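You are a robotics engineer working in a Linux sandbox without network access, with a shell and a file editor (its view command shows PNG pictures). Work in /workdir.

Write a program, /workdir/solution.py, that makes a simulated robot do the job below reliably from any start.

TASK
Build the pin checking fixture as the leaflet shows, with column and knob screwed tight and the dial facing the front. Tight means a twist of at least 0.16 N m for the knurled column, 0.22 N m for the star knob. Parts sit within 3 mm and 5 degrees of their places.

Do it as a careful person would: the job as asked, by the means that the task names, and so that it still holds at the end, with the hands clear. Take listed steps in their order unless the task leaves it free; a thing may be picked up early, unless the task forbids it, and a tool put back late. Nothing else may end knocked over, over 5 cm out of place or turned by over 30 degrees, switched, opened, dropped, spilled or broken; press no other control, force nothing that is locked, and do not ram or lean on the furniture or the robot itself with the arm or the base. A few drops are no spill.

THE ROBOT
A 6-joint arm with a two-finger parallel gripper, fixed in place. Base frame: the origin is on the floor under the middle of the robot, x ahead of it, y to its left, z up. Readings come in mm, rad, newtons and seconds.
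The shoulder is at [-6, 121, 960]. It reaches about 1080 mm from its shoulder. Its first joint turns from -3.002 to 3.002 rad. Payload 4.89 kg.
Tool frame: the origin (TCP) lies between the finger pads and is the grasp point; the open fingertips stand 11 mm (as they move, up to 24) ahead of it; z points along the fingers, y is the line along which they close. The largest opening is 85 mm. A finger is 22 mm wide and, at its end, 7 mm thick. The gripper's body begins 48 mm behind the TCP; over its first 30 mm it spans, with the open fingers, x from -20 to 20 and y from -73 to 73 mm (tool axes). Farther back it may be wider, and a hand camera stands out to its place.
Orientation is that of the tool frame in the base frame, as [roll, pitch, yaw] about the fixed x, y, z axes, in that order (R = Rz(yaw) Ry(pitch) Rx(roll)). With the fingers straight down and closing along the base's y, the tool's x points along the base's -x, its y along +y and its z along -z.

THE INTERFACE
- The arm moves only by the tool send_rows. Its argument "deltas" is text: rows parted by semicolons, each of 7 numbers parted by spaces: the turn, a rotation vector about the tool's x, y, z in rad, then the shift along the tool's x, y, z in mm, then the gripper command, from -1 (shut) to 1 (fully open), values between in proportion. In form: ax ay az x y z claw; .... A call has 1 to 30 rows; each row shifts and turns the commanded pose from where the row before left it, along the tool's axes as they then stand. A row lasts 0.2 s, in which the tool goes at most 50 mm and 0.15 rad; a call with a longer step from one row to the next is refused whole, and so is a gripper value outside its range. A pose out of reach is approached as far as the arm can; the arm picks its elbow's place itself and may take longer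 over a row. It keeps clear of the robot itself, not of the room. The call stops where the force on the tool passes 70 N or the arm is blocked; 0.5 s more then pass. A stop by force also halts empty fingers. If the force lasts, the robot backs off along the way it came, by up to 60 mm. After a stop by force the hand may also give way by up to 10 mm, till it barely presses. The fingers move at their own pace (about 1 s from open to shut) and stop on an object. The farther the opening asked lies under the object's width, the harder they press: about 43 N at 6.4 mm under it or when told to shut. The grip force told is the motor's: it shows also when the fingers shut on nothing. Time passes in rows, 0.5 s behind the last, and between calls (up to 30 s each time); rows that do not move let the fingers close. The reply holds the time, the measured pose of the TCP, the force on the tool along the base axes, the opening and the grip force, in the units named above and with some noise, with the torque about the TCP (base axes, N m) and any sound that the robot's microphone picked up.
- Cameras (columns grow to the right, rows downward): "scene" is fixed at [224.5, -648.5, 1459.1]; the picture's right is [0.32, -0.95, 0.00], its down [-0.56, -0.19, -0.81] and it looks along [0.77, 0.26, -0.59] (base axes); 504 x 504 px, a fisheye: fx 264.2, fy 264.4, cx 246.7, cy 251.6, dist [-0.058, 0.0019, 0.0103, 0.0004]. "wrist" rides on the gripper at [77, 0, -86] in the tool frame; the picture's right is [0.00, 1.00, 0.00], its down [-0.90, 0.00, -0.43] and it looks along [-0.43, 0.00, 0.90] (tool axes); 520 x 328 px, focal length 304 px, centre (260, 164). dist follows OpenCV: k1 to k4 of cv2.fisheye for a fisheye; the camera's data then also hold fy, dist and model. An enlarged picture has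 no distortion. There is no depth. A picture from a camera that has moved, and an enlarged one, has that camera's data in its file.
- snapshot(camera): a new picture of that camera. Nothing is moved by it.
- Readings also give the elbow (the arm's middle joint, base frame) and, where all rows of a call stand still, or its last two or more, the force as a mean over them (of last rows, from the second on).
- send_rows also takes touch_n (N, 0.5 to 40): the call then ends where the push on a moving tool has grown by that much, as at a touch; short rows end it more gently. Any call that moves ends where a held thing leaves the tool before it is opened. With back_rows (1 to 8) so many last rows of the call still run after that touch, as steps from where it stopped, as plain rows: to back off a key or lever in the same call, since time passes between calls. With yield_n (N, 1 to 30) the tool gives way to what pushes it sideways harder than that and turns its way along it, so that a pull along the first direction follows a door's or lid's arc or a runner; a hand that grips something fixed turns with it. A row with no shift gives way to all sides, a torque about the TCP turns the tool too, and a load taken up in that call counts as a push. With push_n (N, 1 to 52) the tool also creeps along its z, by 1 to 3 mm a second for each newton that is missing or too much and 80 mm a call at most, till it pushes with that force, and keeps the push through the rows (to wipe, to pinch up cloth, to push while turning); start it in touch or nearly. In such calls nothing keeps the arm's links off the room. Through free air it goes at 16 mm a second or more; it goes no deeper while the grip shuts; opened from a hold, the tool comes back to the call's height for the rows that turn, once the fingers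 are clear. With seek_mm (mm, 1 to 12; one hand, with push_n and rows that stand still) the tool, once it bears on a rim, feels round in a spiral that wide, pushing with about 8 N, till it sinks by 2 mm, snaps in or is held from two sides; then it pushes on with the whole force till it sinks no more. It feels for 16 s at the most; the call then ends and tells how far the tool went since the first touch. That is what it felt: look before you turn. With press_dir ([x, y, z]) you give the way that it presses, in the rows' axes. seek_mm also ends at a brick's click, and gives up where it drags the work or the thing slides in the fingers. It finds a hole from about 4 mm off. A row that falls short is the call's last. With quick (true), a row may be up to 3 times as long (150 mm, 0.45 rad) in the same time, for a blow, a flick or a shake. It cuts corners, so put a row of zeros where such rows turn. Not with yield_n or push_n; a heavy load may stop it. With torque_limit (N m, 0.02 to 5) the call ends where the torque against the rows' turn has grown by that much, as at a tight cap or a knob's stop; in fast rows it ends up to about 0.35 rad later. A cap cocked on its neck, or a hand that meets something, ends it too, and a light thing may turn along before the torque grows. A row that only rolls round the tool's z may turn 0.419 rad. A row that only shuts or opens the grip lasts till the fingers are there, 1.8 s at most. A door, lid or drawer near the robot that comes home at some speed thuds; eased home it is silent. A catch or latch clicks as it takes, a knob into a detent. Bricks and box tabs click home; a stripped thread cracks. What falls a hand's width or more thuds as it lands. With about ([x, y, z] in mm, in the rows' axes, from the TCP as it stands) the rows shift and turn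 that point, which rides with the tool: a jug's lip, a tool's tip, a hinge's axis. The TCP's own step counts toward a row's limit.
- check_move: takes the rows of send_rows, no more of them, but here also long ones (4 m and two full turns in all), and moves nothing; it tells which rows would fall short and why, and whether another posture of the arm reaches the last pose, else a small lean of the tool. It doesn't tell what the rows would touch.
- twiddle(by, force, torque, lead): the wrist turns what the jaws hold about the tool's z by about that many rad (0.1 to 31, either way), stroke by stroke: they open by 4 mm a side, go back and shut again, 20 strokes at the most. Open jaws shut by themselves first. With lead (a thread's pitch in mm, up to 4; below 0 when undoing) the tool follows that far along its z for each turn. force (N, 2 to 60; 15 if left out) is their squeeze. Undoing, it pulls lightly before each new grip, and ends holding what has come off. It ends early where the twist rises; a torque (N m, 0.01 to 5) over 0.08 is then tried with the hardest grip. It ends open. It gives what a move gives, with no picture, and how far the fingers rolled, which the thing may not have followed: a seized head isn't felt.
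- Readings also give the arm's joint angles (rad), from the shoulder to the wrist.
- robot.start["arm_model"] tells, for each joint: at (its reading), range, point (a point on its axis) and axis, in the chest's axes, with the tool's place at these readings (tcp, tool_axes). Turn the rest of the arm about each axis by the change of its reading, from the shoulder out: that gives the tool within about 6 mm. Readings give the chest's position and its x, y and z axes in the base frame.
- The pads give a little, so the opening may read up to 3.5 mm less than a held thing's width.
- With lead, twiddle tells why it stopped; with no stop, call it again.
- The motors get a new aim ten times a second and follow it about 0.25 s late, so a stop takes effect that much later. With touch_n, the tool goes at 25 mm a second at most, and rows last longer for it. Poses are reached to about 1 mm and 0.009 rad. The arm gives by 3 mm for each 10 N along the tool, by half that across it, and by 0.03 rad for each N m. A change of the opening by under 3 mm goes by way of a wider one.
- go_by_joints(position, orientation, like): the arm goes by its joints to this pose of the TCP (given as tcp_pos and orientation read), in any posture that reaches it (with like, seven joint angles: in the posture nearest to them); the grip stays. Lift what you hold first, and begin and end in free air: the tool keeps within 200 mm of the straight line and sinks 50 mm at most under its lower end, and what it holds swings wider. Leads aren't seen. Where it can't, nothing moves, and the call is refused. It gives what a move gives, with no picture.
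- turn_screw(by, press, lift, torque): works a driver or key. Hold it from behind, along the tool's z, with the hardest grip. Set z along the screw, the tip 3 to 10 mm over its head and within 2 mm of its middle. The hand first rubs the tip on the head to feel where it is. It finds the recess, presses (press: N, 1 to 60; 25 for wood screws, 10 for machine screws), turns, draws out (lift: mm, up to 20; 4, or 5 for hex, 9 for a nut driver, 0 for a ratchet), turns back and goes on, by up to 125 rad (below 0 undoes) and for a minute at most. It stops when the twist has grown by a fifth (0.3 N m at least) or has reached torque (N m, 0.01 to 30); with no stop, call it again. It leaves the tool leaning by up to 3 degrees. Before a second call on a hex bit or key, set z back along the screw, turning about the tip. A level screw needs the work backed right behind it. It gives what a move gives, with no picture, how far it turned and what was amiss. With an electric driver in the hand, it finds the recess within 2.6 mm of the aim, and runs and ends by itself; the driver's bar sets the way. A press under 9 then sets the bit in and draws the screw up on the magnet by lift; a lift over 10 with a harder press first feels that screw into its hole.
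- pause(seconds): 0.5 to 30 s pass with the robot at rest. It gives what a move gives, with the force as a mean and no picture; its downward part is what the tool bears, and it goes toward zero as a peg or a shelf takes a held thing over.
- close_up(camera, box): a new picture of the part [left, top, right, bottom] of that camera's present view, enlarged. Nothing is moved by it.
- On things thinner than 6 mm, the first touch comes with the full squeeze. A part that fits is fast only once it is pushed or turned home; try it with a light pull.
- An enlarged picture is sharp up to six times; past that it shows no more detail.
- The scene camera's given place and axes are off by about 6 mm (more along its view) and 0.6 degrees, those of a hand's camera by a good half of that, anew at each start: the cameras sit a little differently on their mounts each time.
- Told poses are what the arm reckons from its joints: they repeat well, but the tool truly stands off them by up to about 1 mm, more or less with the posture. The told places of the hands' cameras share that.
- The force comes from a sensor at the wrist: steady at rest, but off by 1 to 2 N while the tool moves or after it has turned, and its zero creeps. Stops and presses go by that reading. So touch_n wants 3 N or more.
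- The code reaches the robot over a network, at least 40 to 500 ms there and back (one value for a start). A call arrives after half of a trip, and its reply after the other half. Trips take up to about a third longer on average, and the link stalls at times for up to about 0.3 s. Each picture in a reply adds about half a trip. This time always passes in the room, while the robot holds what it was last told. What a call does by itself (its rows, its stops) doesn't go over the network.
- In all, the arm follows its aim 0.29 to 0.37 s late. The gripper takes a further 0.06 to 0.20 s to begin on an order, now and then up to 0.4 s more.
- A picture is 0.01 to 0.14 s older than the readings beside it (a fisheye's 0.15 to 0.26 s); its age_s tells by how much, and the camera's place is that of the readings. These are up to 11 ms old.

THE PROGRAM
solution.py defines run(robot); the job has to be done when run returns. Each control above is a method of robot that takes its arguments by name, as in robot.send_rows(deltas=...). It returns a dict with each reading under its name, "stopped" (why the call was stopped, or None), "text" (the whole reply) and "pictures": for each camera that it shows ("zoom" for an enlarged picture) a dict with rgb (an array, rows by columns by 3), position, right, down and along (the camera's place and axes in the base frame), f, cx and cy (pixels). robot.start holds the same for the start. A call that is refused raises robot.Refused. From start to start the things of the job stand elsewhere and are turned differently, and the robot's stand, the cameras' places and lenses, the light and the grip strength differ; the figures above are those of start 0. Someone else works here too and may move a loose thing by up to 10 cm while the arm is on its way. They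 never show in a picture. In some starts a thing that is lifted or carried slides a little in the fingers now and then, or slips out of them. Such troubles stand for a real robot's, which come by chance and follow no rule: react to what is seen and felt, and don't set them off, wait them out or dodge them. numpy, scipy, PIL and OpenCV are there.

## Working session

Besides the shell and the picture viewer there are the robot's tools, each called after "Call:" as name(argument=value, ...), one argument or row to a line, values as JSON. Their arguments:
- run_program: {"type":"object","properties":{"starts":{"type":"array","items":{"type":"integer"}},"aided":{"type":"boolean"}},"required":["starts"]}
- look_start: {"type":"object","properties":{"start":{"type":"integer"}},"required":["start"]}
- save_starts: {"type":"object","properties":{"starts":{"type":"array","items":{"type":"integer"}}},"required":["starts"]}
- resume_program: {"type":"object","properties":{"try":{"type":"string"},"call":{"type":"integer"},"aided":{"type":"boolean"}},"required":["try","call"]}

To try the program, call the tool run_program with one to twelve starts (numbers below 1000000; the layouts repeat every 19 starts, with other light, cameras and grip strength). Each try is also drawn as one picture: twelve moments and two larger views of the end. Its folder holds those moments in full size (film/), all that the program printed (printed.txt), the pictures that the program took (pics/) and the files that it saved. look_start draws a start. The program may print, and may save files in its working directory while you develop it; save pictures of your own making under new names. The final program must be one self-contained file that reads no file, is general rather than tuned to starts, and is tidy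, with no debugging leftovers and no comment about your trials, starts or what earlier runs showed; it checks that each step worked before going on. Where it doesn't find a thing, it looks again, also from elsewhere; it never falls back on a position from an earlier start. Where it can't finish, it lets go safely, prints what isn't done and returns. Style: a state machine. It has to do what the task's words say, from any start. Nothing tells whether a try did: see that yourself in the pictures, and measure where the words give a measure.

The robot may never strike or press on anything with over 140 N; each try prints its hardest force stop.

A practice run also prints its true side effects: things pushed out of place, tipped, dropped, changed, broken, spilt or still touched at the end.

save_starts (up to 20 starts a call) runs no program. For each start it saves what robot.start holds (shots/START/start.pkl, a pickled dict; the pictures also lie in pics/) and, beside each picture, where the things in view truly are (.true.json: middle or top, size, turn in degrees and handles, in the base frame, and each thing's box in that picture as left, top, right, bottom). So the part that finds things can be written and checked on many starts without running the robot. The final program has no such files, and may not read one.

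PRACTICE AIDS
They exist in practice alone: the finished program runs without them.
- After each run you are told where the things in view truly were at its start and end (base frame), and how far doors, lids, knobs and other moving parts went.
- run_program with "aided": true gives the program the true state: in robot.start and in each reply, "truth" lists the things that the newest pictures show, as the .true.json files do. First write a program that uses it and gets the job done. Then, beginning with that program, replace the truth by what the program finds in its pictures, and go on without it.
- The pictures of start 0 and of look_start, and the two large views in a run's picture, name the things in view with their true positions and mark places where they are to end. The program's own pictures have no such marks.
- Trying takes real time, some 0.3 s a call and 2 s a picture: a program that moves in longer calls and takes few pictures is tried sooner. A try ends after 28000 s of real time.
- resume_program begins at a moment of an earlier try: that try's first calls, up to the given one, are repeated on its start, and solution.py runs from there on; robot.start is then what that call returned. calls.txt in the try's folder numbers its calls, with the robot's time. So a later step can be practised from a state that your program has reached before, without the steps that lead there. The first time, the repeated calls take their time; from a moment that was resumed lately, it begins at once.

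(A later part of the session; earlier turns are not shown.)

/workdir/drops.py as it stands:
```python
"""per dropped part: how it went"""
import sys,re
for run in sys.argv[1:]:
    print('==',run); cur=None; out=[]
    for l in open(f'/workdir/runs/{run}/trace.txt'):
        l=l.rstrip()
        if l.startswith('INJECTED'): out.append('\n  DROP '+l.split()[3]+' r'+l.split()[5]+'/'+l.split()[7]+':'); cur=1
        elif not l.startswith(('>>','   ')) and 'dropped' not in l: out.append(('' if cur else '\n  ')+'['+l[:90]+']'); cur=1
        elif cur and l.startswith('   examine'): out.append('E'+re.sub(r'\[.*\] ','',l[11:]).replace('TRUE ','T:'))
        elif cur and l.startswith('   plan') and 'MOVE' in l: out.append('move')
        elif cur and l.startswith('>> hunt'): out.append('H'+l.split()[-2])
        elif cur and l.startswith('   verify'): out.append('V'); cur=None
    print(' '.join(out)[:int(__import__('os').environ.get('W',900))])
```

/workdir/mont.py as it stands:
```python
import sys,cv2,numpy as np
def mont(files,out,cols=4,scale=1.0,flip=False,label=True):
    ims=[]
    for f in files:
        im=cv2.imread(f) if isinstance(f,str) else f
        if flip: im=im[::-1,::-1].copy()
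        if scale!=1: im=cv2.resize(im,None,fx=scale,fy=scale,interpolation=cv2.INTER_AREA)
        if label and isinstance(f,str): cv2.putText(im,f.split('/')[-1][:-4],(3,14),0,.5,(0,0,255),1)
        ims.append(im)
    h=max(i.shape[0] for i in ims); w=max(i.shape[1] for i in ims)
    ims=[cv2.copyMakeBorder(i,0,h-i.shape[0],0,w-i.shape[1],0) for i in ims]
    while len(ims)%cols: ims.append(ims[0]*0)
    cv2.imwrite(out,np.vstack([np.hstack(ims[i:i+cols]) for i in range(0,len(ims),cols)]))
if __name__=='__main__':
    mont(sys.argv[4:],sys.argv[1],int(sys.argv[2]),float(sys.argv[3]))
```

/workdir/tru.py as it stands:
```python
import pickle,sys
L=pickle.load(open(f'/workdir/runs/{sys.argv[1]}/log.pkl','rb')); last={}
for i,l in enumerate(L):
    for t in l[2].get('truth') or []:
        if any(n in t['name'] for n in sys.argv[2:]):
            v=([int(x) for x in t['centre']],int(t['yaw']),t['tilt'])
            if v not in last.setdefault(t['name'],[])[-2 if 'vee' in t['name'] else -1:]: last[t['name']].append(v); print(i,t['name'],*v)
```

Call:
run_program(
  starts=[57,58,59,60,62,64,66,71,72,73,74,75],
  aided=true,
)

```text
start 57: the program ran to its end; ended at 1524 s after 627 calls; force stops 0; side effects: none; picture: runs/029_start57/film.png
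truly, at the start (base frame, mm): fixture base middle [707.0, 178.0, 759.0], turned -88.0 degrees; vee block middle [586.0, 514.0, 753.0], turned 164.0 degrees; vee block middle [643.0, 294.0, 753.0], turned -108.0 degrees; reference pin middle [522.0, 421.0, 763.0], turned 13.0 degrees; end stop middle [673.0, 61.0, 764.0], turned -103.0 degrees; guide rod middle [716.0, 40.0, 788.0], turned -81.0 degrees; height sleeve middle [612.0, 345.0, 750.0], turned -26.0 degrees; gauge arm middle [506.0, -152.0, 747.0], turned 65.0 degrees; thick washer middle [725.0, 544.0, 744.0], turned 150.0 degrees; brass bush middle [808.0, -108.0, 751.0], turned 8.0 degrees; dial gauge middle [626.0, -115.0, 750.0], turned 160.0 degrees; knurled column middle [765.0, 332.0, 783.0], turned 46.0 degrees; star knob middle [661.0, 556.0, 752.0], turned 60.0 degrees; parts block middle [728.0, -39.0, 767.0], turned -81.0 degrees; blue plug middle [675.0, -277.0, 747.0], turned -90.0 degrees; blue lead middle [536.0, -345.0, 743.0]
truly, at the end (base frame, mm): fixture base middle [707.0, 178.0, 759.0], turned -88.0 degrees; vee block middle [670.0, 160.0, 771.0], turned 93.0 degrees; vee block middle [668.0, 194.0, 771.0], turned -88.0 degrees; reference pin middle [670.0, 158.0, 785.0], turned -177.0 degrees; end stop middle [668.0, 210.0, 776.0], turned -152.0 degrees; guide rod middle [759.0, 180.0, 790.0], turned -6.0 degrees; gauge arm middle [713.0, 179.0, 821.0], turned -88.0 degrees; thick washer middle [727.0, 179.0, 833.0], turned -179.0 degrees; brass bush middle [669.0, 177.0, 826.0], turned -25.0 degrees; dial gauge middle [669.0, 177.0, 848.0], turned -84.0 degrees; knurled column middle [727.0, 179.0, 808.0], turned -44.0 degrees; star knob middle [727.0, 179.0, 850.0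], turned 69.0 degrees; parts block middle [728.0, -39.0, 767.0], turned -81.0 degrees; pin cradle middle [527.0, 423.0, 750.0], turned -78.0 degrees; leaflet middle [965.0, 315.0, 873.0], turned -100.0 degrees

start 58: the program ran to its end; ended at 2709 s after 836 calls; force stops 0; side effects: fx rod was dropped, not set down; fx dial was dropped, not set down; fx column was dropped, not set down; fx arm was dropped, not set down; picture: runs/029_start58/film.png
truly, at the start (base frame, mm): fixture base middle [725.0, 133.0, 759.0], turned -164.0 degrees; vee block middle [469.0, 206.0, 753.0], turned -7.0 degrees; vee block middle [632.0, 531.0, 753.0], turned 95.0 degrees; reference pin middle [563.0, 421.0, 763.0], turned 7.0 degrees; end stop middle [530.0, 215.0, 764.0], turned -62.0 degrees; guide rod middle [722.0, -21.0, 788.0], turned -67.0 degrees; height sleeve middle [637.0, 253.0, 750.0], turned -170.0 degrees; gauge arm middle [589.0, -165.0, 747.0], turned -115.0 degrees; thick washer middle [673.0, 353.0, 744.0], turned 152.0 degrees; brass bush middle [518.0, 34.0, 751.0], turned -5.0 degrees; dial gauge middle [581.0, 7.0, 750.0], turned -8.0 degrees; knurled column middle [688.0, 300.0, 783.0], turned 56.0 degrees; star knob middle [773.0, 394.0, 752.0], turned 69.0 degrees; pin cradle middle [563.0, 421.0, 750.0], turned -83.0 degrees; parts block middle [754.0, -94.0, 767.0], turned -67.0 degrees
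truly, at the end (base frame, mm): fixture base middle [725.0, 133.0, 759.0], turned -164.0 degrees; vee block middle [698.0, 165.0, 771.0], turned 15.0 degrees; vee block middle [731.0, 174.0, 771.0], turned -165.0 degrees; reference pin middle [715.0, 169.0, 785.0], turned -75.0 degrees; end stop middle [746.0, 178.0, 776.0], turned 59.0 degrees; guide rod middle [739.0, 83.0, 790.0], turned 90.0 degrees; height sleeve middle [731.0, 114.0, 804.0], turned 145.0 degrees; gauge arm middle [727.0, 126.0, 821.0], turned -164.0 degrees; thick washer middle [731.0, 114.0, 833.0], turned 78.0 degrees; brass bush middle [715.0, 169.0, 826.0], turned -168.0 degrees; dial gauge middle [776.0, 24.0, 763.0], turned 12.0 degrees; knurled column middle [730.0, 114.0, 808.0], turned -129.0 degrees; star knob middle [730.0, 114.0, 850.0], turned -10.0 degrees; leaflet middle [975.0, 103.0, 873.0], turned -97.0 degrees; parts block middle [754.0, -94.0, 767.0], turned -67.0 degrees; pin cradle middle [562.0, 421.0, 750.0], turned -83.0 degrees

start 59: the program ran to its end; ended at 1715 s after 712 calls; force stops 0; side effects: fx dial was dropped, not set down; fx rod was dropped, not set down; fx arm was dropped, not set down; fx column was dropped, not set down; picture: runs/029_start59/film.png
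truly, at the start (base frame, mm): fixture base middle [831.0, 247.0, 759.0], turned -5.0 degrees; vee block middle [687.0, 332.0, 753.0], turned -173.0 degrees; vee block middle [832.0, 422.0, 753.0], turned 158.0 degrees; reference pin middle [569.0, 625.0, 763.0], turned -8.0 degrees; end stop middle [609.0, 235.0, 764.0], turned -89.0 degrees; guide rod middle [815.0, 93.0, 788.0], turned -67.0 degrees; height sleeve middle [752.0, 415.0, 750.0], turned 24.0 degrees; gauge arm middle [712.0, 181.0, 747.0], turned 9.0 degrees; thick washer middle [899.0, 530.0, 744.0], turned -124.0 degrees; dial gauge middle [587.0, -22.0, 750.0], turned -13.0 degrees; knurled column middle [698.0, 461.0, 783.0], turned -49.0 degrees; star knob middle [739.0, 556.0, 752.0], turned -82.0 degrees; pin cradle middle [569.0, 625.0, 750.0], turned -98.0 degrees
truly, at the end (base frame, mm): fixture base middle [831.0, 247.0, 759.0], turned -5.0 degrees; vee block middle [811.0, 211.0, 771.0], turned 175.0 degrees; vee block middle [845.0, 208.0, 771.0], turned -5.0 degrees; reference pin middle [829.0, 210.0, 785.0], turned -95.0 degrees; end stop middle [796.0, 212.0, 776.0], turned -65.0 degrees; guide rod middle [835.0, 299.0, 790.0], turned -133.0 degrees; height sleeve middle [833.0, 268.0, 804.0], turned 7.0 degrees; gauge arm middle [832.0, 254.0, 821.0], turned 176.0 degrees; thick washer middle [833.0, 268.0, 833.0], turned 161.0 degrees; brass bush middle [828.0, 210.0, 826.0], turned 56.0 degrees; dial gauge middle [828.0, 209.0, 848.0], turned -5.0 degrees; knurled column middle [833.0, 267.0, 808.0], turned -64.0 degrees; star knob middle [833.0, 267.0, 850.0], turned -28.0 degrees; leaflet middle [1086.0, 264.0, 873.0], turned -90.0 degrees; parts block middle [847.0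, 19.0, 767.0], turned -67.0 degrees

start 60: the program ran to its end; ended at 1814 s after 722 calls; force stops 0; side effects: fx rod was dropped, not set down; fx column was dropped, not set down; fx arm was dropped, not set down; fx dial was dropped, not set down; picture: runs/029_start60/film.png
truly, at the start (base frame, mm): fixture base middle [566.0, 22.0, 759.0], turned 30.0 degrees; vee block middle [702.0, 440.0, 753.0], turned 53.0 degrees; vee block middle [531.0, 463.0, 753.0], turned 93.0 degrees; reference pin middle [516.0, 554.0, 763.0], turned -27.0 degrees; end stop middle [754.0, 280.0, 764.0], turned 42.0 degrees; guide rod middle [723.0, 88.0, 788.0], turned -91.0 degrees; height sleeve middle [651.0, 389.0, 750.0], turned -34.0 degrees; gauge arm middle [884.0, -51.0, 747.0], turned -171.0 degrees; thick washer middle [827.0, 637.0, 744.0], turned 164.0 degrees; brass bush middle [449.0, 157.0, 751.0], turned 153.0 degrees; dial gauge middle [629.0, 280.0, 750.0], turned 33.0 degrees; knurled column middle [663.0, 494.0, 783.0], turned 32.0 degrees; star knob middle [660.0, 576.0, 752.0], turned -54.0 degrees; pin cradle middle [516.0, 554.0, 750.0], turned -117.0 degrees
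truly, at the end (base frame, mm): fixture base middle [566.0, 22.0, 759.0], turned 30.0 degrees; vee block middle [600.0, -3.0, 771.0], turned 30.0 degrees; vee block middle [571.0, -20.0, 771.0], turned 30.0 degrees; reference pin middle [586.0, -11.0, 785.0], turned -60.0 degrees; end stop middle [557.0, -27.0, 776.0], turned -16.0 degrees; guide rod middle [540.0, 67.0, 790.0], turned 26.0 degrees; gauge arm middle [562.0, 27.0, 821.0], turned -150.0 degrees; thick washer middle [556.0, 39.0, 833.0], turned -32.0 degrees; brass bush middle [585.0, -12.0, 826.0], turned -150.0 degrees; dial gauge middle [585.0, -12.0, 848.0], turned 30.0 degrees; star knob middle [556.0, 39.0, 850.0], turned 67.0 degrees; parts block middle [721.0, 8.0, 767.0], turned -92.0 degrees; blue plug middle [675.0, -227.0, 747.0], turned -90.0 degrees; blue lead middle [536.0, -295.0, 743.0]

start 62: the program ran to its end; ended at 1577 s after 631 calls; force stops 0; side effects: fx column was dropped, not set down; fx arm was dropped, not set down; fx rod was dropped, not set down; picture: runs/029_start62/film.png
truly, at the start (base frame, mm): fixture base middle [751.0, 122.0, 759.0], turned -105.0 degrees; vee block middle [952.0, 310.0, 753.0], turned 139.0 degrees; vee block middle [577.0, 343.0, 753.0], turned -173.0 degrees; reference pin middle [596.0, 454.0, 763.0], turned 1.0 degrees; end stop middle [775.0, -312.0, 764.0], turned 164.0 degrees; guide rod middle [777.0, -94.0, 788.0], turned -88.0 degrees; height sleeve middle [599.0, 240.0, 750.0], turned -168.0 degrees; gauge arm middle [573.0, -180.0, 747.0], turned 157.0 degrees; thick washer middle [624.0, 23.0, 744.0], turned 139.0 degrees; dial gauge middle [528.0, -37.0, 750.0], turned -136.0 degrees; knurled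 column middle [678.0, 357.0, 783.0], turned 111.0 degrees; star knob middle [715.0, 425.0, 752.0], turned -165.0 degrees; blue lead middle [586.0, -445.0, 743.0]; parts block middle [780.0, -174.0, 767.0], turned -88.0 degrees; blue plug middle [725.0, -377.0, 747.0], turned -90.0 degrees
truly, at the end (base frame, mm): fixture base middle [751.0, 122.0, 759.0], turned -105.0 degrees; vee block middle [709.0, 116.0, 771.0], turned 75.0 degrees; reference pin middle [714.0, 132.0, 785.0], turned 165.0 degrees; end stop middle [722.0, 163.0, 776.0], turned -3.0 degrees; guide rod middle [801.0, 109.0, 790.0], turned -107.0 degrees; height sleeve middle [770.0, 117.0, 804.0], turned 179.0 degrees; gauge arm middle [757.0, 121.0, 821.0], turned -105.0 degrees; thick washer middle [770.0, 117.0, 833.0], turned 168.0 degrees; brass bush middle [714.0, 132.0, 826.0], turned -74.0 degrees; dial gauge middle [714.0, 132.0, 848.0], turned -105.0 degrees; knurled column middle [770.0, 117.0, 808.0], turned -19.0 degrees; star knob middle [770.0, 117.0, 850.0], turned 167.0 degrees; leaflet middle [994.0, 13.0, 873.0], turned -94.0 degrees; parts block middle [780.0, -174.0, 767.0], turned -88.0 degrees

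start 64: the program ran to its end; ended at 1866 s after 693 calls; force stops 0; side effects: fx dial was dropped, not set down; fx rod was dropped, not set down; fx column was dropped, not set down; fx arm was dropped, not set down; picture: runs/029_start64/film.png
truly, at the start (base frame, mm): fixture base middle [765.0, 202.0, 759.0], turned 110.0 degrees; vee block middle [654.0, 434.0, 753.0], turned 41.0 degrees; vee block middle [852.0, 481.0, 753.0], turned 96.0 degrees; reference pin middle [572.0, 449.0, 763.0], turned 28.0 degrees; end stop middle [556.0, 54.0, 764.0], turned -179.0 degrees; guide rod middle [791.0, 7.0, 788.0], turned -102.0 degrees; height sleeve middle [685.0, 518.0, 750.0], turned 75.0 degrees; gauge arm middle [632.0, -82.0, 747.0], turned -81.0 degrees; thick washer middle [509.0, 550.0, 744.0], turned 180.0 degrees; brass bush middle [597.0, 41.0, 751.0], turned 165.0 degrees; dial gauge middle [831.0, -97.0, 750.0], turned 165.0 degrees; knurled column middle [624.0, 275.0, 783.0], turned 71.0 degrees; star knob middle [689.0, 340.0, 752.0], turned 102.0 degrees; pin cradle middle [573.0, 449.0, 750.0], turned -62.0 degrees
truly, at the end (base frame, mm): fixture base middle [765.0, 202.0, 759.0], turned 110.0 degrees; vee block middle [807.0, 198.0, 771.0], turned 109.0 degrees; vee block middle [795.0, 230.0, 771.0], turned 109.0 degrees; reference pin middle [801.0, 215.0, 785.0], turned -161.0 degrees; end stop middle [812.0, 184.0, 776.0], turned 8.0 degrees; guide rod middle [716.0, 184.0, 790.0], turned 44.0 degrees; height sleeve middle [746.0, 195.0, 804.0], turned 4.0 degrees; gauge arm middle [759.0, 199.0, 821.0], turned 109.0 degrees; thick washer middle [746.0, 195.0, 833.0], turned 154.0 degrees; dial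 gauge middle [801.0, 214.0, 848.0], turned 110.0 degrees; knurled column middle [746.0, 195.0, 808.0], turned 138.0 degrees; star knob middle [746.0, 195.0, 850.0], turned -96.0 degrees; leaflet middle [1032.0, 127.0, 873.0], turned -97.0 degrees; parts block middle [774.0, -72.0, 767.0], turned -102.0 degrees

start 66: the program ran to its end; ended at 1209 s after 515 calls; force stops 0; side effects: none; picture: runs/029_start66/film.png
truly, at the start (base frame, mm): fixture base middle [544.0, 210.0, 759.0], turned -90.0 degrees; vee block middle [556.0, 566.0, 753.0], turned -5.0 degrees; vee block middle [586.0, 368.0, 753.0], turned -143.0 degrees; reference pin middle [426.0, 495.0, 763.0], turned -21.0 degrees; end stop middle [323.0, 72.0, 764.0], turned 158.0 degrees; guide rod middle [625.0, 12.0, 788.0], turned -92.0 degrees; height sleeve middle [665.0, 321.0, 750.0], turned 24.0 degrees; gauge arm middle [375.0, 150.0, 747.0], turned 111.0 degrees; thick washer middle [631.0, 90.0, 744.0], turned -61.0 degrees; brass bush middle [690.0, -4.0, 751.0], turned -164.0 degrees; dial gauge middle [477.0, 19.0, 750.0], turned -155.0 degrees; knurled column middle [701.0, 373.0, 783.0], turned 116.0 degrees; star knob middle [681.0, 506.0, 752.0], turned -46.0 degrees; parts block middle [622.0, -68.0, 767.0], turned -92.0 degrees; blue plug middle [575.0, -277.0, 747.0], turned -90.0 degrees; diameter gauge head middle [705.0, -365.0, 788.0], turned -90.0 degrees
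truly, at the end (base frame, mm): fixture base middle [544.0, 210.0, 759.0], turned -90.0 degrees; vee block middle [506.0, 227.0, 771.0], turned -90.0 degrees; vee block middle [506.0, 193.0, 771.0], turned 90.0 degrees; reference pin middle [506.0, 210.0, 786.0], turned 1.0 degrees; end stop middle [506.0, 243.0, 776.0], turned 136.0 degrees; guide rod middle [596.0, 210.0, 790.0], turned -4.0 degrees; height sleeve middle [665.0, 321.0, 750.0], turned 24.0 degrees; gauge arm middle [375.0, 150.0, 747.0], turned 111.0 degrees; thick washer middle [631.0, 90.0, 744.0], turned -61.0 degrees; brass bush middle [690.0, -4.0, 751.0], turned -164.0 degrees; dial gauge middle [560.0, 414.0, 750.0], turned -135.0 degrees; knurled column middle [564.0, 210.0, 808.0], turned 138.0 degrees; star knob middle [681.0, 506.0, 752.0], turned -46.0 degrees; leaflet middle [879.0, 190.0, 873.0], turned -83.0 degrees; parts block middle [622.0, -68.0, 767.0], turned -92.0 degrees; pin cradle middle [426.0, 495.0, 750.0], turned -111.0 degrees

start 71: the program ran to its end; ended at 2242 s after 860 calls; force stops 0; side effects: fx arm was dropped, not set down; fx dial was dropped, not set down; fx column was dropped, not set down; picture: runs/029_start71/film.png
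truly, at the start (base frame, mm): fixture base middle [597.0, 211.0, 759.0], turned 112.0 degrees; vee block middle [583.0, 72.0, 753.0], turned 125.0 degrees; vee block middle [780.0, 276.0, 753.0], turned 36.0 degrees; reference pin middle [655.0, 502.0, 763.0], turned -36.0 degrees; end stop middle [543.0, -23.0, 764.0], turned -98.0 degrees; guide rod middle [810.0, 57.0, 788.0], turned -82.0 degrees; height sleeve middle [881.0, 240.0, 750.0], turned -87.0 degrees; gauge arm middle [698.0, 16.0, 747.0], turned -21.0 degrees; thick washer middle [860.0, 371.0, 744.0], turned -124.0 degrees; brass bush middle [695.0, -29.0, 765.0], turned 145.0 degrees; dial gauge middle [817.0, -210.0, 750.0], turned 117.0 degrees; knurled column middle [661.0, 341.0, 783.0], turned -72.0 degrees; star knob middle [729.0, 390.0, 752.0], turned 67.0 degrees; pin cradle middle [655.0, 502.0, 750.0], turned -126.0 degrees
truly, at the end (base frame, mm): fixture base middle [597.0, 211.0, 759.0], turned 112.0 degrees; vee block middle [626.0, 240.0, 771.0], turned 112.0 degrees; vee block middle [639.0, 209.0, 771.0], turned -68.0 degrees; reference pin middle [632.0, 225.0, 785.0], turned 22.0 degrees; end stop middle [645.0, 194.0, 776.0], turned 26.0 degrees; guide rod middle [549.0, 192.0, 790.0], turned 32.0 degrees; height sleeve middle [578.0, 203.0, 804.0], turned 41.0 degrees; gauge arm middle [591.0, 208.0, 821.0], turned 111.0 degrees; thick washer middle [578.0, 203.0, 833.0], turned -81.0 degrees; brass bush middle [633.0, 224.0, 826.0], turned -69.0 degrees; dial gauge middle [633.0, 224.0, 848.0], turned 112.0 degrees; knurled column middle [579.0, 203.0, 808.0], turned -54.0 degrees; star knob middle [579.0, 203.0, 850.0], turned -94.0 degrees; parts block middle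 [821.0, -22.0, 767.0], turned -82.0 degrees; pin cradle middle [655.0, 502.0, 750.0], turned -126.0 degrees

start 72: the program ran to its end; ended at 691 s after 275 calls; force stops 0; side effects: none; picture: runs/029_start72/film.png
truly, at the start (base frame, mm): fixture base middle [612.0, 266.0, 759.0], turned 82.0 degrees; vee block middle [611.0, 545.0, 753.0], turned 123.0 degrees; vee block middle [643.0, 399.0, 753.0], turned -28.0 degrees; reference pin middle [535.0, 582.0, 763.0], turned -8.0 degrees; end stop middle [554.0, 46.0, 764.0], turned 174.0 degrees; guide rod middle [660.0, 130.0, 788.0], turned -90.0 degrees; height sleeve middle [478.0, 414.0, 750.0], turned -120.0 degrees; gauge arm middle [463.0, 59.0, 747.0], turned -66.0 degrees; thick washer middle [449.0, 496.0, 744.0], turned -180.0 degrees; brass bush middle [615.0, 32.0, 751.0], turned -16.0 degrees; dial gauge middle [781.0, -72.0, 750.0], turned -84.0 degrees; knurled column middle [543.0, 511.0, 783.0], turned 96.0 degrees; star knob middle [613.0, 637.0, 752.0], turned 99.0 degrees; pin cradle middle [535.0, 582.0, 750.0], turned -98.0 degrees
truly, at the end (base frame, mm): fixture base middle [612.0, 266.0, 759.0], turned 82.0 degrees; vee block middle [652.0, 278.0, 771.0], turned 82.0 degrees; vee block middle [647.0, 244.0, 771.0], turned -98.0 degrees; reference pin middle [612.0, 443.0, 746.0], turned 172.0 degrees; end stop middle [645.0, 228.0, 776.0], turned -163.0 degrees; guide rod middle [660.0, 130.0, 788.0], turned -90.0 degrees; height sleeve middle [478.0, 414.0, 750.0], turned -120.0 degrees; gauge arm middle [463.0, 59.0, 747.0], turned -66.0 degrees; thick washer middle [449.0, 496.0, 744.0], turned -180.0 degrees; brass bush middle [615.0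, 32.0, 751.0], turned -16.0 degrees; dial gauge middle [781.0, -72.0, 750.0], turned -84.0 degrees; knurled column middle [543.0, 511.0, 783.0], turned 96.0 degrees; star knob middle [613.0, 637.0, 752.0], turned 99.0 degrees; leaflet middle [910.0, 349.0, 873.0], turned -100.0 degrees; parts block middle [660.0, 50.0, 767.0], turned -90.0 degrees

start 73: the program ran to its end; ended at 2103 s after 741 calls; force stops 0; side effects: none; picture: runs/029_start73/film.png
truly, at the start (base frame, mm): fixture base middle [638.0, 240.0, 759.0], turned -1.0 degrees; vee block middle [884.0, 189.0, 753.0], turned 177.0 degrees; vee block middle [625.0, 547.0, 753.0], turned -93.0 degrees; reference pin middle [711.0, 495.0, 763.0], turned 25.0 degrees; end stop middle [794.0, 302.0, 764.0], turned -75.0 degrees; guide rod middle [792.0, 75.0, 788.0], turned -95.0 degrees; height sleeve middle [605.0, 441.0, 750.0], turned -12.0 degrees; gauge arm middle [668.0, -105.0, 747.0], turned 108.0 degrees; thick washer middle [834.0, 615.0, 744.0], turned -131.0 degrees; brass bush middle [857.0, 105.0, 751.0], turned 98.0 degrees; dial gauge middle [775.0, 214.0, 750.0], turned 123.0 degrees; knurled column middle [791.0, 401.0, 783.0], turned 70.0 degrees; star knob middle [849.0, 495.0, 752.0], turned 81.0 degrees; parts block middle [785.0, -4.0, 767.0], turned -95.0 degrees
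truly, at the end (base frame, mm): fixture base middle [638.0, 240.0, 759.0], turned -1.0 degrees; vee block middle [654.0, 202.0, 771.0], turned -1.0 degrees; vee block middle [620.0, 203.0, 771.0], turned -1.0 degrees; reference pin middle [638.0, 202.0, 785.0], turned 89.0 degrees; end stop middle [605.0, 203.0, 776.0], turned -48.0 degrees; guide rod middle [639.0, 292.0, 790.0], turned -77.0 degrees; height sleeve middle [638.0, 260.0, 804.0], turned -91.0 degrees; gauge arm middle [638.0, 247.0, 821.0], turned -1.0 degrees; thick washer middle [638.0, 260.0, 833.0], turned -132.0 degrees; brass bush middle [637.0, 202.0, 826.0], turned 84.0 degrees; dial gauge middle [636.0, 202.0, 848.0], turned 0.0 degrees; knurled column middle [638.0, 260.0, 808.0], turned 127.0 degrees; star knob middle [638.0, 260.0, 850.0], turned 152.0 degrees; parts block middle [785.0, -4.0, 767.0], turned -95.0 degrees; pin cradle middle [710.0, 494.0, 750.0], turned -66.0 degrees

start 74: the program ran to its end; ended at 1521 s after 644 calls; force stops 0; side effects: fx arm was dropped, not set down; fx dial was dropped, not set down; fx rod was dropped, not set down; picture: runs/029_start74/film.png
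truly, at the start (base frame, mm): fixture base middle [570.0, 344.0, 759.0], turned -100.0 degrees; vee block middle [644.0, 499.0, 753.0], turned -107.0 degrees; vee block middle [406.0, 492.0, 753.0], turned 97.0 degrees; reference pin middle [452.0, 580.0, 763.0], turned -15.0 degrees; guide rod middle [619.0, 156.0, 788.0], turned -78.0 degrees; height sleeve middle [346.0, 473.0, 750.0], turned -139.0 degrees; gauge arm middle [412.0, -27.0, 747.0], turned 38.0 degrees; thick washer middle [353.0, 628.0, 744.0], turned -107.0 degrees; brass bush middle [351.0, 210.0, 751.0], turned -74.0 degrees; dial gauge middle [467.0, 102.0, 750.0], turned 46.0 degrees; knurled column middle [544.0, 487.0, 783.0], turned 59.0 degrees; star knob middle [550.0, 554.0, 752.0], turned -51.0 degrees
truly, at the end (base frame, mm): fixture base middle [570.0, 344.0, 759.0], turned -101.0 degrees; vee block middle [536.0, 368.0, 771.0], turned -101.0 degrees; vee block middle [529.0, 335.0, 771.0], turned 79.0 degrees; reference pin middle [532.0, 351.0, 785.0], turned 169.0 degrees; end stop middle [538.0, 383.0, 776.0], turned -57.0 degrees; guide rod middle [621.0, 335.0, 790.0], turned -136.0 degrees; gauge arm middle [576.0, 343.0, 821.0], turned 79.0 degrees; thick washer middle [589.0, 341.0, 833.0], turned 152.0 degrees; brass bush middle [532.0, 352.0, 826.0], turned -101.0 degrees; dial gauge middle [533.0, 352.0, 848.0], turned -101.0 degrees; knurled column middle [589.0, 341.0, 808.0], turned -40.0 degrees; star knob middle [589.0, 341.0, 850.0], turned -66.0 degrees; leaflet middle [862.0, 268.0, 873.0], turned -103.0 degrees; parts block middle [636.0, 77.0, 767.0], turned -78.0 degrees; pin cradle middle [452.0, 580.0, 750.0], turned -105.0 degrees

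start 75: the program ran to its end; ended at 1982 s after 814 calls; force stops 0; side effects: fx dial was dropped, not set down; fx arm was dropped, not set down; fx rod was dropped, not set down; picture: runs/029_start75/film.png
truly, at the start (base frame, mm): fixture base middle [464.0, 191.0, 759.0], turned -106.0 degrees; vee block middle [616.0, 240.0, 753.0], turned -96.0 degrees; vee block middle [641.0, 550.0, 753.0], turned 16.0 degrees; reference pin middle [372.0, 575.0, 763.0], turned -13.0 degrees; end stop middle [677.0, 304.0, 764.0], turned -50.0 degrees; guide rod middle [642.0, 78.0, 788.0], turned -91.0 degrees; height sleeve middle [435.0, 655.0, 750.0], turned -58.0 degrees; gauge arm middle [467.0, 2.0, 747.0], turned 69.0 degrees; thick washer middle [686.0, 419.0, 744.0], turned 48.0 degrees; brass bush middle [453.0, 72.0, 751.0], turned -70.0 degrees; dial gauge middle [647.0, 158.0, 750.0], turned 75.0 degrees; knurled column middle [601.0, 420.0, 783.0], turned -21.0 degrees; star knob middle [479.0, 440.0, 752.0], turned -87.0 degrees; pin cradle middle [372.0, 575.0, 750.0], turned -103.0 degrees
truly, at the end (base frame, mm): fixture base middle [464.0, 191.0, 759.0], turned -106.0 degrees; vee block middle [423.0, 186.0, 771.0], turned -106.0 degrees; vee block middle [432.0, 218.0, 771.0], turned -106.0 degrees; reference pin middle [427.0, 201.0, 785.0], turned -16.0 degrees; end stop middle [436.0, 233.0, 776.0], turned -98.0 degrees; guide rod middle [514.0, 176.0, 790.0], turned 21.0 degrees; gauge arm middle [470.0, 189.0, 821.0], turned -105.0 degrees; thick washer middle [483.0, 185.0, 833.0], turned 90.0 degrees; brass bush middle [427.0, 200.0, 826.0], turned 96.0 degrees; dial gauge middle [427.0, 200.0, 848.0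], turned -107.0 degrees; knurled column middle [483.0, 185.0, 808.0], turned -120.0 degrees; star knob middle [483.0, 185.0, 850.0], turned -131.0 degrees; parts block middle [640.0, -2.0, 767.0], turned -91.0 degrees
```

```bash
cd /workdir && R=$(ls runs | grep ^029) && python ev.py $R; W=1500 python drops.py $R
```

```text
029_start57 FAIL pin d18.7 t0 y0 BAD; gauge d0.6 t0 y4 | The fixture is built.
029_start58 FAIL gauge d179.6 t79 y176 BAD | Not done: dial gauge
029_start59 FAIL arm d0.5 t0 y179 BAD | The fixture is built.
029_start60 FAIL arm d1.1 t0 y180 BAD | The fixture is built.
029_start62 ok    | The fixture is built.
029_start64 ok    | The fixture is built.
029_start66 FAIL sleeve d159.5 t0 y0 BAD; arm d200.0 t0 y159 BAD; washer d163.5 t0 y0 BAD; knob d332.9 t0 y0 BAD; bush d292.2 t0 y0 BAD; gauge d232.9 t90 y45 BAD | Not done: height sleeve, gauge arm, thick washer, star knob,
029_start71 ok    | The fixture is built.
029_start72 FAIL pin d190.2 t0 y0 BAD; column d248.4 t0 y0 BAD; rod d174.4 t0 y0 BAD; sleeve d192.5 t0 y0 BAD; arm d262.6 t0 y148 BAD; washer d282.8 t0 y0 BAD; knob d3 | Not done: reference pin, knurled column, guide rod, height s
029_start73 ok    | The fixture is built.
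029_start74 FAIL arm d0.7 t0 y180 BAD | The fixture is built.
029_start75 ok    | The fixture is built.
== 029_start57

  DROP pin r3/14: H141 E0.76 tilt 90 T:d=1.1 tilt 90 V 
  DROP column r3/18: H207 E0.91 tilt 0 T:d=0.2 tilt 0 V 
  DROP rod r1/10: H282 E0.78 tilt 0 T:d=0.9 tilt 0 V 
  DROP arm r2/34: H381 E0.99 tilt 0 T:d=1.0 tilt 0 V 
  DROP gauge r25/31: H556 E0.87 tilt 68 T:d=0.7 tilt 68 V 
  [The fixture is built.]
== 029_start58

  DROP pin r14/17: H145 E0.24 tilt 90 T:d=342.1 tilt 90 [reference pin, examine: it is not where it was seen] H161 E0.82 tilt 90 T:d=0.3 tilt 90 move V 
  DROP column r5/28: H246 E0.88 tilt 0 T:d=0.9 tilt 0 V 
  DROP rod r9/12: H324 E0.82 tilt 0 T:d=0.7 tilt 0 V 
  DROP arm r8/21: H423 E0.93 tilt 0 T:d=0.7 tilt 0 V 
  DROP gauge r25/34: H597 E0.63 tilt 170 T:d=305.6 tilt 79 [dial gauge, prepare: there is no way to grip it] H636 E0.34 tilt 79 T:d=1.0 tilt 79 [dial gauge, examine: it is not where it was seen] H662 E0.38 tilt 149 T:d=152.7 tilt 79 [dial gauge, examine: it is not where it was seen] H690 E0.25 tilt 88 T:d=359.8 tilt 79 [dial gauge, examine: it is not where it was seen] H708 E0.53 tilt 90 T:d=190.3 tilt 79 [dial gauge, examine: it is not where it was seen] H741 E0.53 tilt 90 T:d=164.8 tilt 79 [dial gauge, examine: it is not where it was seen] H774 E0.3 tilt 144 T:d=426.5 tilt 79 [dial gauge, examine: it is not where it was seen] H802 E0.39 tilt 90 T:d=170.8 tilt 79 [dial gauge, examine: it is not where it was seen] [Not done: dial gauge]
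== 029_start59

  DROP pin r14/19: H151 E0.74 tilt 90 T:d=1.1 tilt 90 V 
  DROP column r5/13: H217 E0.95 tilt 0 T:d=0.5 tilt 0 V 
  DROP rod r5/12: H293 E0.93 tilt 90 T:d=0.7 tilt 90 move move V 
  DROP arm r9/11: H432 E0.9 tilt 90 T:d=1.0 tilt 90 move move V 
  DROP gauge r7/25: H654 E0.94 tilt 90 T:d=0.8 tilt 90 V 
  [The fixture is built.]
== 029_start60

  DROP pin r19/23: H148 E0.45 tilt 90 T:d=384.3 tilt 90 [reference pin, examine: it is not where it was seen] H164 E0.51 tilt 90 T:d=261.5 tilt 90 [reference pin, examine: it is not where it was seen] H181 E0.87 tilt 90 T:d=1.8 tilt 90 [reference pin, lift: it has slipped out of the fingers] H214 E0.75 tilt 90 T:d=1.2 tilt 90 V 
  DROP column r3/20: H279 E0.92 tilt 0 T:d=0.7 tilt 0 V 
  DROP rod r5/30: H355 E0.87 tilt 65 T:d=1.0 tilt 115 V 
  DROP arm r7/29: H455 E0.94 tilt 0 T:d=1.3 tilt 180 V 
  DROP gauge r24/27: H651 E0.92 tilt 90 T:d=1.6 tilt 90 V 
  [The fixture is built.]
== 029_start62

  DROP pin r6/15: H158 E0.79 tilt 89 T:d=0.6 tilt 90 V 
  DROP column r3/20: H224 E0.89 tilt 0 T:d=0.5 tilt 0 V 
  DROP rod r16/22: H297 E0.9 tilt 0 T:d=0.6 tilt 0 V 
  DROP arm r9/20: H395 E0.91 tilt 0 T:d=0.6 tilt 0 V 
  DROP gauge r1/24: H573 E0.93 tilt 90 T:d=0.5 tilt 90 V 
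  [The fixture is built.]
== 029_start64

  DROP pin r27/31: H153 E0.84 tilt 90 T:d=0.8 tilt 90 V 
  DROP column r20/23: H220 E0.86 tilt 90 T:d=0.8 tilt 90 move V 
  DROP rod r11/26: H313 E0.91 tilt 0 T:d=0.7 tilt 0 V 
  DROP arm r7/32: H412 E0.99 tilt 0 T:d=0.1 tilt 0 V 
  DROP gauge r18/28: H608 E0.3 tilt 157 T:d=452.3 tilt 90 [dial gauge, examine: it is not where it was seen] H632 E0.94 tilt 90 T:d=0.7 tilt 90 V 
  [The fixture is built.]
== 029_start66

  DROP pin r7/17: H158 E0.8 tilt 89 T:d=0.8 tilt 90 V 
  DROP column r15/18: H225 E0.93 tilt 124 T:d=0.9 tilt 124 move H266 E0.95 tilt 90 T:d=1.1 tilt 90 move V 
  DROP rod r6/13: H357 E0.44 tilt 90 T:d=331.8 tilt 90 [guide rod, examine: it is not where it was seen] H373 E0.78 tilt 89 T:d=2.8 tilt 90 move [dial gauge, lift: it has slipped out of the fingers] [guide rod, prepare: there is no way to grip it] H415 E0.76 tilt 90 T:d=7.5 tilt 90 move move [guide rod, aim: it is not where it was seen] H453 E0.88 tilt 90 T:d=0.1 tilt 90 move V 
  [Not done: height sleeve, gauge arm, thick washer, star knob, brass bush, dial gauge]
== 029_start71

  [left vee block, carry: the arm did not get there (stopped in row 18: the held thing left t] H47 E0.88 tilt 91 T:d=1.3 tilt 90 move V 
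  DROP pin r1/22: H196 E0.76 tilt 90 T:d=2.3 tilt 90 V 
  DROP column r18/23: H263 E0.85 tilt 1 T:d=1.2 tilt 0 V 
  DROP rod r1/21: H339 E0.84 tilt 0 T:d=1.5 tilt 0 V 
  DROP arm r7/25: H438 E0.83 tilt 42 T:d=4.3 tilt 0 move E0.87 tilt 180 T:d=1.2 tilt 180 move [gauge arm, prepare: there is no way to grip it] H489 E0.82 tilt 0 T:d=0.7 tilt 0 V 
  DROP gauge r20/27: H676 E0.86 tilt 89 T:d=0.7 tilt 90 [dial gauge, seat: it does not go in] V 
  [The fixture is built.]
== 029_start72

  DROP pin r6/16: H155 E0.63 tilt 89 T:d=0.8 tilt 90 [reference pin, examine: it is not where it was seen] H171 E0.24 tilt 90 T:d=308.8 tilt 90 [reference pin, examine: it is not where it was seen] H187 E0.78 tilt 90 T:d=174.2 tilt 90 [reference pin, prepare: there is no way to grip it] H209 E0.27 tilt 90 T:d=300.3 tilt 90 [reference pin, examine: it is not where it was seen] H225 E0.7 tilt 90 T:d=4.7 tilt 90 [reference pin, prepare: there is no way to grip it] H242 E0.19 tilt 90 T:d=313.5 tilt 90 [reference pin, examine: it is not where it was seen] H258 E0.26 tilt 10 T:d=180.4 tilt 90 [reference pin, examine: it is not where it was seen] [Not done: reference pin, knurled column, guide rod, height sleeve, gauge arm, thick washer]
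== 029_start73

  [left vee block, carry: the arm did not get there (stopped in row 13: the held thing left t] H46 E0.89 tilt 1 T:d=1.5 tilt 0 V 
  DROP pin r12/21: H196 E0.8 tilt 90 T:d=0.9 tilt 90 V 
  DROP column r5/12: H262 E0.9 tilt 90 T:d=0.7 tilt 90 move V 
  DROP rod r0/25: H357 E0.85 tilt 0 T:d=1.5 tilt 0 V 
  DROP arm r16/30: H456 E0.91 tilt 0 T:d=2.0 tilt 0 V 
  DROP gauge r2/40: H682 E0.87 tilt 90 T:d=1.6 tilt 90 V 
  [The fixture is built.]
== 029_start74

  DROP pin r8/13: H144 E0.85 tilt 90 T:d=0.8 tilt 90 V 
  DROP column r1/19: H210 E0.93 tilt 0 T:d=0.7 tilt 0 V 
  DROP rod r10/31: H309 E0.89 tilt 0 T:d=1.2 tilt 0 V 
  DROP arm r8/35: H408 E0.97 tilt 0 T:d=0.7 tilt 180 V 
  DROP gauge r11/34: H585 E0.91 tilt 90 T:d=0.1 tilt 90 V 
  [The fixture is built.]
== 029_start75

  [reference pin, lift: it has slipped out of the fingers] H139 E0.76 tilt 90 T:d=1.0 tilt 90 
  DROP pin r3/18: H175 E0.78 tilt 90 T:d=0.7 tilt 90 V 
  DROP column r0/20: H242 E0.88 tilt 0 T:d=1.3 tilt 0 V 
  DROP rod r10/16: H341 E0.85 tilt 0 T:d=1.0 tilt 0 V 
  DROP arm r27/31: H440 E1.0 tilt 0 T:d=0.3 tilt 0 V 
  [thick washer, carry: the arm did not get there (stopped in row 12: the held thing left the] H506 E0.96 tilt 0 T:d=0.8 tilt 0 V 
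  [thick washer, carry: the arm did not get there (stopped in row 13: the held thing left the] H546 E0.94 tilt 90 T:d=0.9 tilt 90 V 
  DROP gauge r24/29: H754 E0.9 tilt 90 T:d=0.8 tilt 90 V 
  [The fixture is built.]
```

```bash
cd /workdir && python tru.py 029_start57 'reference pin' | tail -5; grep -nE 'inspect|verify|INJ' runs/029_start57/trace.txt | tail -42 | cut -c1-170
```

```text
553 reference pin [670, 158, 786] -172 93
599 reference pin [670, 158, 786] -173 93
600 reference pin [670, 158, 786] -173 92
603 reference pin [670, 158, 786] -175 91
605 reference pin [670, 158, 785] -177 90
283:   inspect s=0.74 seen=0.87 [ 0.14 -0.02 -0.15  0.1   0.07  0.  ] knurled column
284:   inspect s=0.78 seen=0.76 [-0.05  0.07 -0.04 -0.02  0.05 -0.  ] guide rod
285:   inspect s=0.98 seen=0.82 [ 0.01  0.19 -0.04  0.01  0.11  0.  ] height sleeve
306:>> verify gauge arm call 427 t=951
308:   verify s=0.90 seen=0.92 [-0.1  -0.35  0.3   0.06  0.66 -0.01] gauge arm misfit 0.4 mm 0.3 up 0.7 deg
331:>> verify thick washer call 459 t=1007
333:   verify s=0.97 seen=1.00 [ 0.13  0.19  0.97  0.68 -0.42  0.39] thick washer misfit 0.2 mm 1.0 up 0.8 deg
366:>> verify star knob call 502 t=1248
368:   verify s=0.91 seen=0.76 [ 0.39  0.3   0.28  0.07 -2.14 -0.12] gauge arm misfit 0.1 mm 0.5 up 1.5 deg
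369:   verify s=0.76 seen=1.00 [  0.17   0.25   0.74   0.02  -1.36 -23.27] star knob misfit 0.3 mm 0.7 up 1.4 deg
391:>> verify brass bush call 533 t=1302
393:   verify s=0.90 seen=0.91 [-0.14  0.47 -0.07  0.87  1.12 -0.82] brass bush misfit 0.2 mm 0.1 up 1.4 deg
406:INJECTED DROP dial gauge row 25 of 31 [659. 154. 999.] base [707. 178. 759.]
414:>> inspect dial gauge call 568 t=1383
416:   inspect s=0.99 seen=0.44 [-0.16  0.05 -0.24 -0.01 -0.02 -0.06] left vee block
417:   inspect s=1.00 seen=0.44 [ 0.17  0.32 -0.16 -0.01  0.06  0.03] right vee block
418:   inspect s=0.98 seen=0.92 [-0.   -0.11 -0.16  0.05 -0.01  0.  ] end stop
419:   inspect s=0.44 seen=0.46 [ 0.32 -0.01  0.05 -0.   -0.01 -0.03] reference pin
421:   verify s=0.51 seen=1.00 [ 0.4  -0.98  1.03 -0.07 -0.28  2.15] reference pin misfit 1.8 mm 1.4 up 2.9 deg
422:   inspect s=0.71 seen=0.38 [-0.19  0.08 -0.01  0.01  0.02 -0.  ] knurled column
423:   inspect s=0.80 seen=0.41 [-0.14  0.06 -0.26  0.02 -0.07 -0.  ] guide rod
424:   inspect s=0.95 seen=0.30 [-0.35  0.12 -0.22  0.01  0.02  0.  ] height sleeve
425:   inspect s=0.96 seen=0.63 [-0.46 -0.11  0.08 -0.07  0.01  0.11] gauge arm
426:   inspect s=0.89 seen=0.42 [-0.41  0.28 -0.08 -0.01 -0.01  0.  ] thick washer
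427:   inspect s=0.87 seen=1.00 [-0.36 -0.19 -0.24  0.01  0.09 -0.04] star knob
428:   inspect s=0.91 seen=1.00 [-0.34  0.16 -0.13  0.02 -0.07 -0.  ] brass bush
450:>> verify dial gauge call 608 t=1491
452:   verify s=0.83 seen=1.00 [-0.05 -0.24  0.05  0.1   0.31  3.63] dial gauge misfit 0.2 mm 0.1 up 3.6 deg
455:>> inspect dial gauge call 614 t=1497
457:   inspect s=1.00 seen=0.45 [-0.19  0.1  -0.02 -0.01 -0.02 -0.06] left vee block
458:   inspect s=0.98 seen=0.45 [ 0.06  0.17 -0.18 -0.02  0.03 -0.02] right vee block
459:   inspect s=0.97 seen=0.91 [ 0.07 -0.09 -0.06  0.09 -0.08 -0.  ] end stop
460:   inspect s=0.53 seen=0.58 [ 0.22  0.82 -0.06 -0.    0.03 -0.11] reference pin
462:   verify s=0.64 seen=0.80 [ 0.31  2.4  -3.03 -0.15  1.87 -0.02] reference pin misfit 1.9 mm 1.7 up 3.7 deg
463:   inspect s=0.71 seen=0.38 [-0.02  0.23  0.01  0.02 -0.   -0.  ] knurled column
464:   inspect s=0.79 seen=0.42 [-0.07  0.17 -0.17 -0.03 -0.   -0.  ] guide rod
465:   inspect s=0.92 seen=0.29 [-0.18  0.16 -0.06  0.01  0.01  0.  ] height sleeve
466:   inspect s=0.94 seen=0.56 [-0.24  0.02  0.23 -0.1   0.    0.02] gauge arm
467:   inspect s=0.88 seen=0.36 [-0.25  0.39  0.01 -0.    0.   -0.  ] thick washer
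468:   inspect s=0.86 seen=1.00 [-0.21  0.06 -0.21  0.01  0.04 -0.04] star knob
469:   inspect s=0.80 seen=0.18 [-0.01  0.3   0.03 -0.02 -0.    0.  ] brass bush
470:   inspect s=0.85 seen=0.94 [-0.12  0.46 -0.65 -0.21 -0.01 -0.01] dial gauge
```

```bash
cd /workdir && export OMP_NUM_THREADS=1 && grep -E '^>> (examine|aim) gauge arm' runs/029_start60/trace.txt runs/029_start74/trace.txt runs/029_start62/trace.txt; cat pv.py
```

```text
runs/029_start60/trace.txt:>> aim gauge arm call 440 t=1070
runs/029_start60/trace.txt:>> examine gauge arm call 461 t=1111
runs/029_start60/trace.txt:>> aim gauge arm call 475 t=1148
runs/029_start74/trace.txt:>> aim gauge arm call 393 t=853
runs/029_start74/trace.txt:>> examine gauge arm call 414 t=894
runs/029_start74/trace.txt:>> aim gauge arm call 428 t=930
runs/029_start62/trace.txt:>> aim gauge arm call 380 t=904
runs/029_start62/trace.txt:>> examine gauge arm call 401 t=942
runs/029_start62/trace.txt:>> aim gauge arm call 414 t=978
"""python pv.py RUN call...: raw pictures at these calls (nearest picture at or after)."""
import sys,pickle,glob,os,cv2
from mont import mont
ims=[]
d=None
for a in sys.argv[1:]:
    if '_' in a:
        d='/workdir/runs/'+a; L=pickle.load(open(d+'/log.pkl','rb'))
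        fs=sorted((f for f in glob.glob(d+'/pics/*.png') if 'scene' not in f),key=lambda f:int(os.path.basename(f).split('_')[0]))
        files=dict(zip([i for i,l in enumerate(L) if l[2].get('pictures')],fs)); continue
    c=min(i for i in files if i>=int(a)); im=cv2.imread(files[c]); cv2.putText(im,str(c),(4,16),0,.55,(0,0,255),2); ims.append(im)
mont(ims,'/workdir/pics/d.png',int(os.environ.get('C',3)),float(os.environ.get('S',1)))
```

```bash
cd /workdir && python tru.py 029_start57 'reference pin'; S=1 C=3 python pv.py 029_start60 441 463 465 029_start74 394 416 418 029_start62 381 403 405; cp pics/d.png pics/d1.png; S=1 C=3 python pv.py 029_start57 570 572 574 576 579 580 616 618 620
```

```text
0 reference pin [522, 421, 763] 13 90
134 reference pin [522, 421, 764] 10 90
136 reference pin [522, 422, 790] 8 90
137 reference pin [522, 421, 895] 3 90
138 reference pin [527, 421, 764] -168 90
169 reference pin [528, 421, 764] -168 90
171 reference pin [528, 421, 789] -168 90
172 reference pin [668, 176, 881] -178 90
174 reference pin [669, 176, 810] -178 90
177 reference pin [669, 176, 797] -178 90
179 reference pin [669, 176, 788] -178 90
181 reference pin [669, 176, 786] -179 90
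247 reference pin [669, 176, 786] -178 90
353 reference pin [669, 176, 785] -178 90
553 reference pin [670, 158, 786] -172 93
599 reference pin [670, 158, 786] -173 93
600 reference pin [670, 158, 786] -173 92
603 reference pin [670, 158, 786] -175 91
605 reference pin [670, 158, 785] -177 90
```

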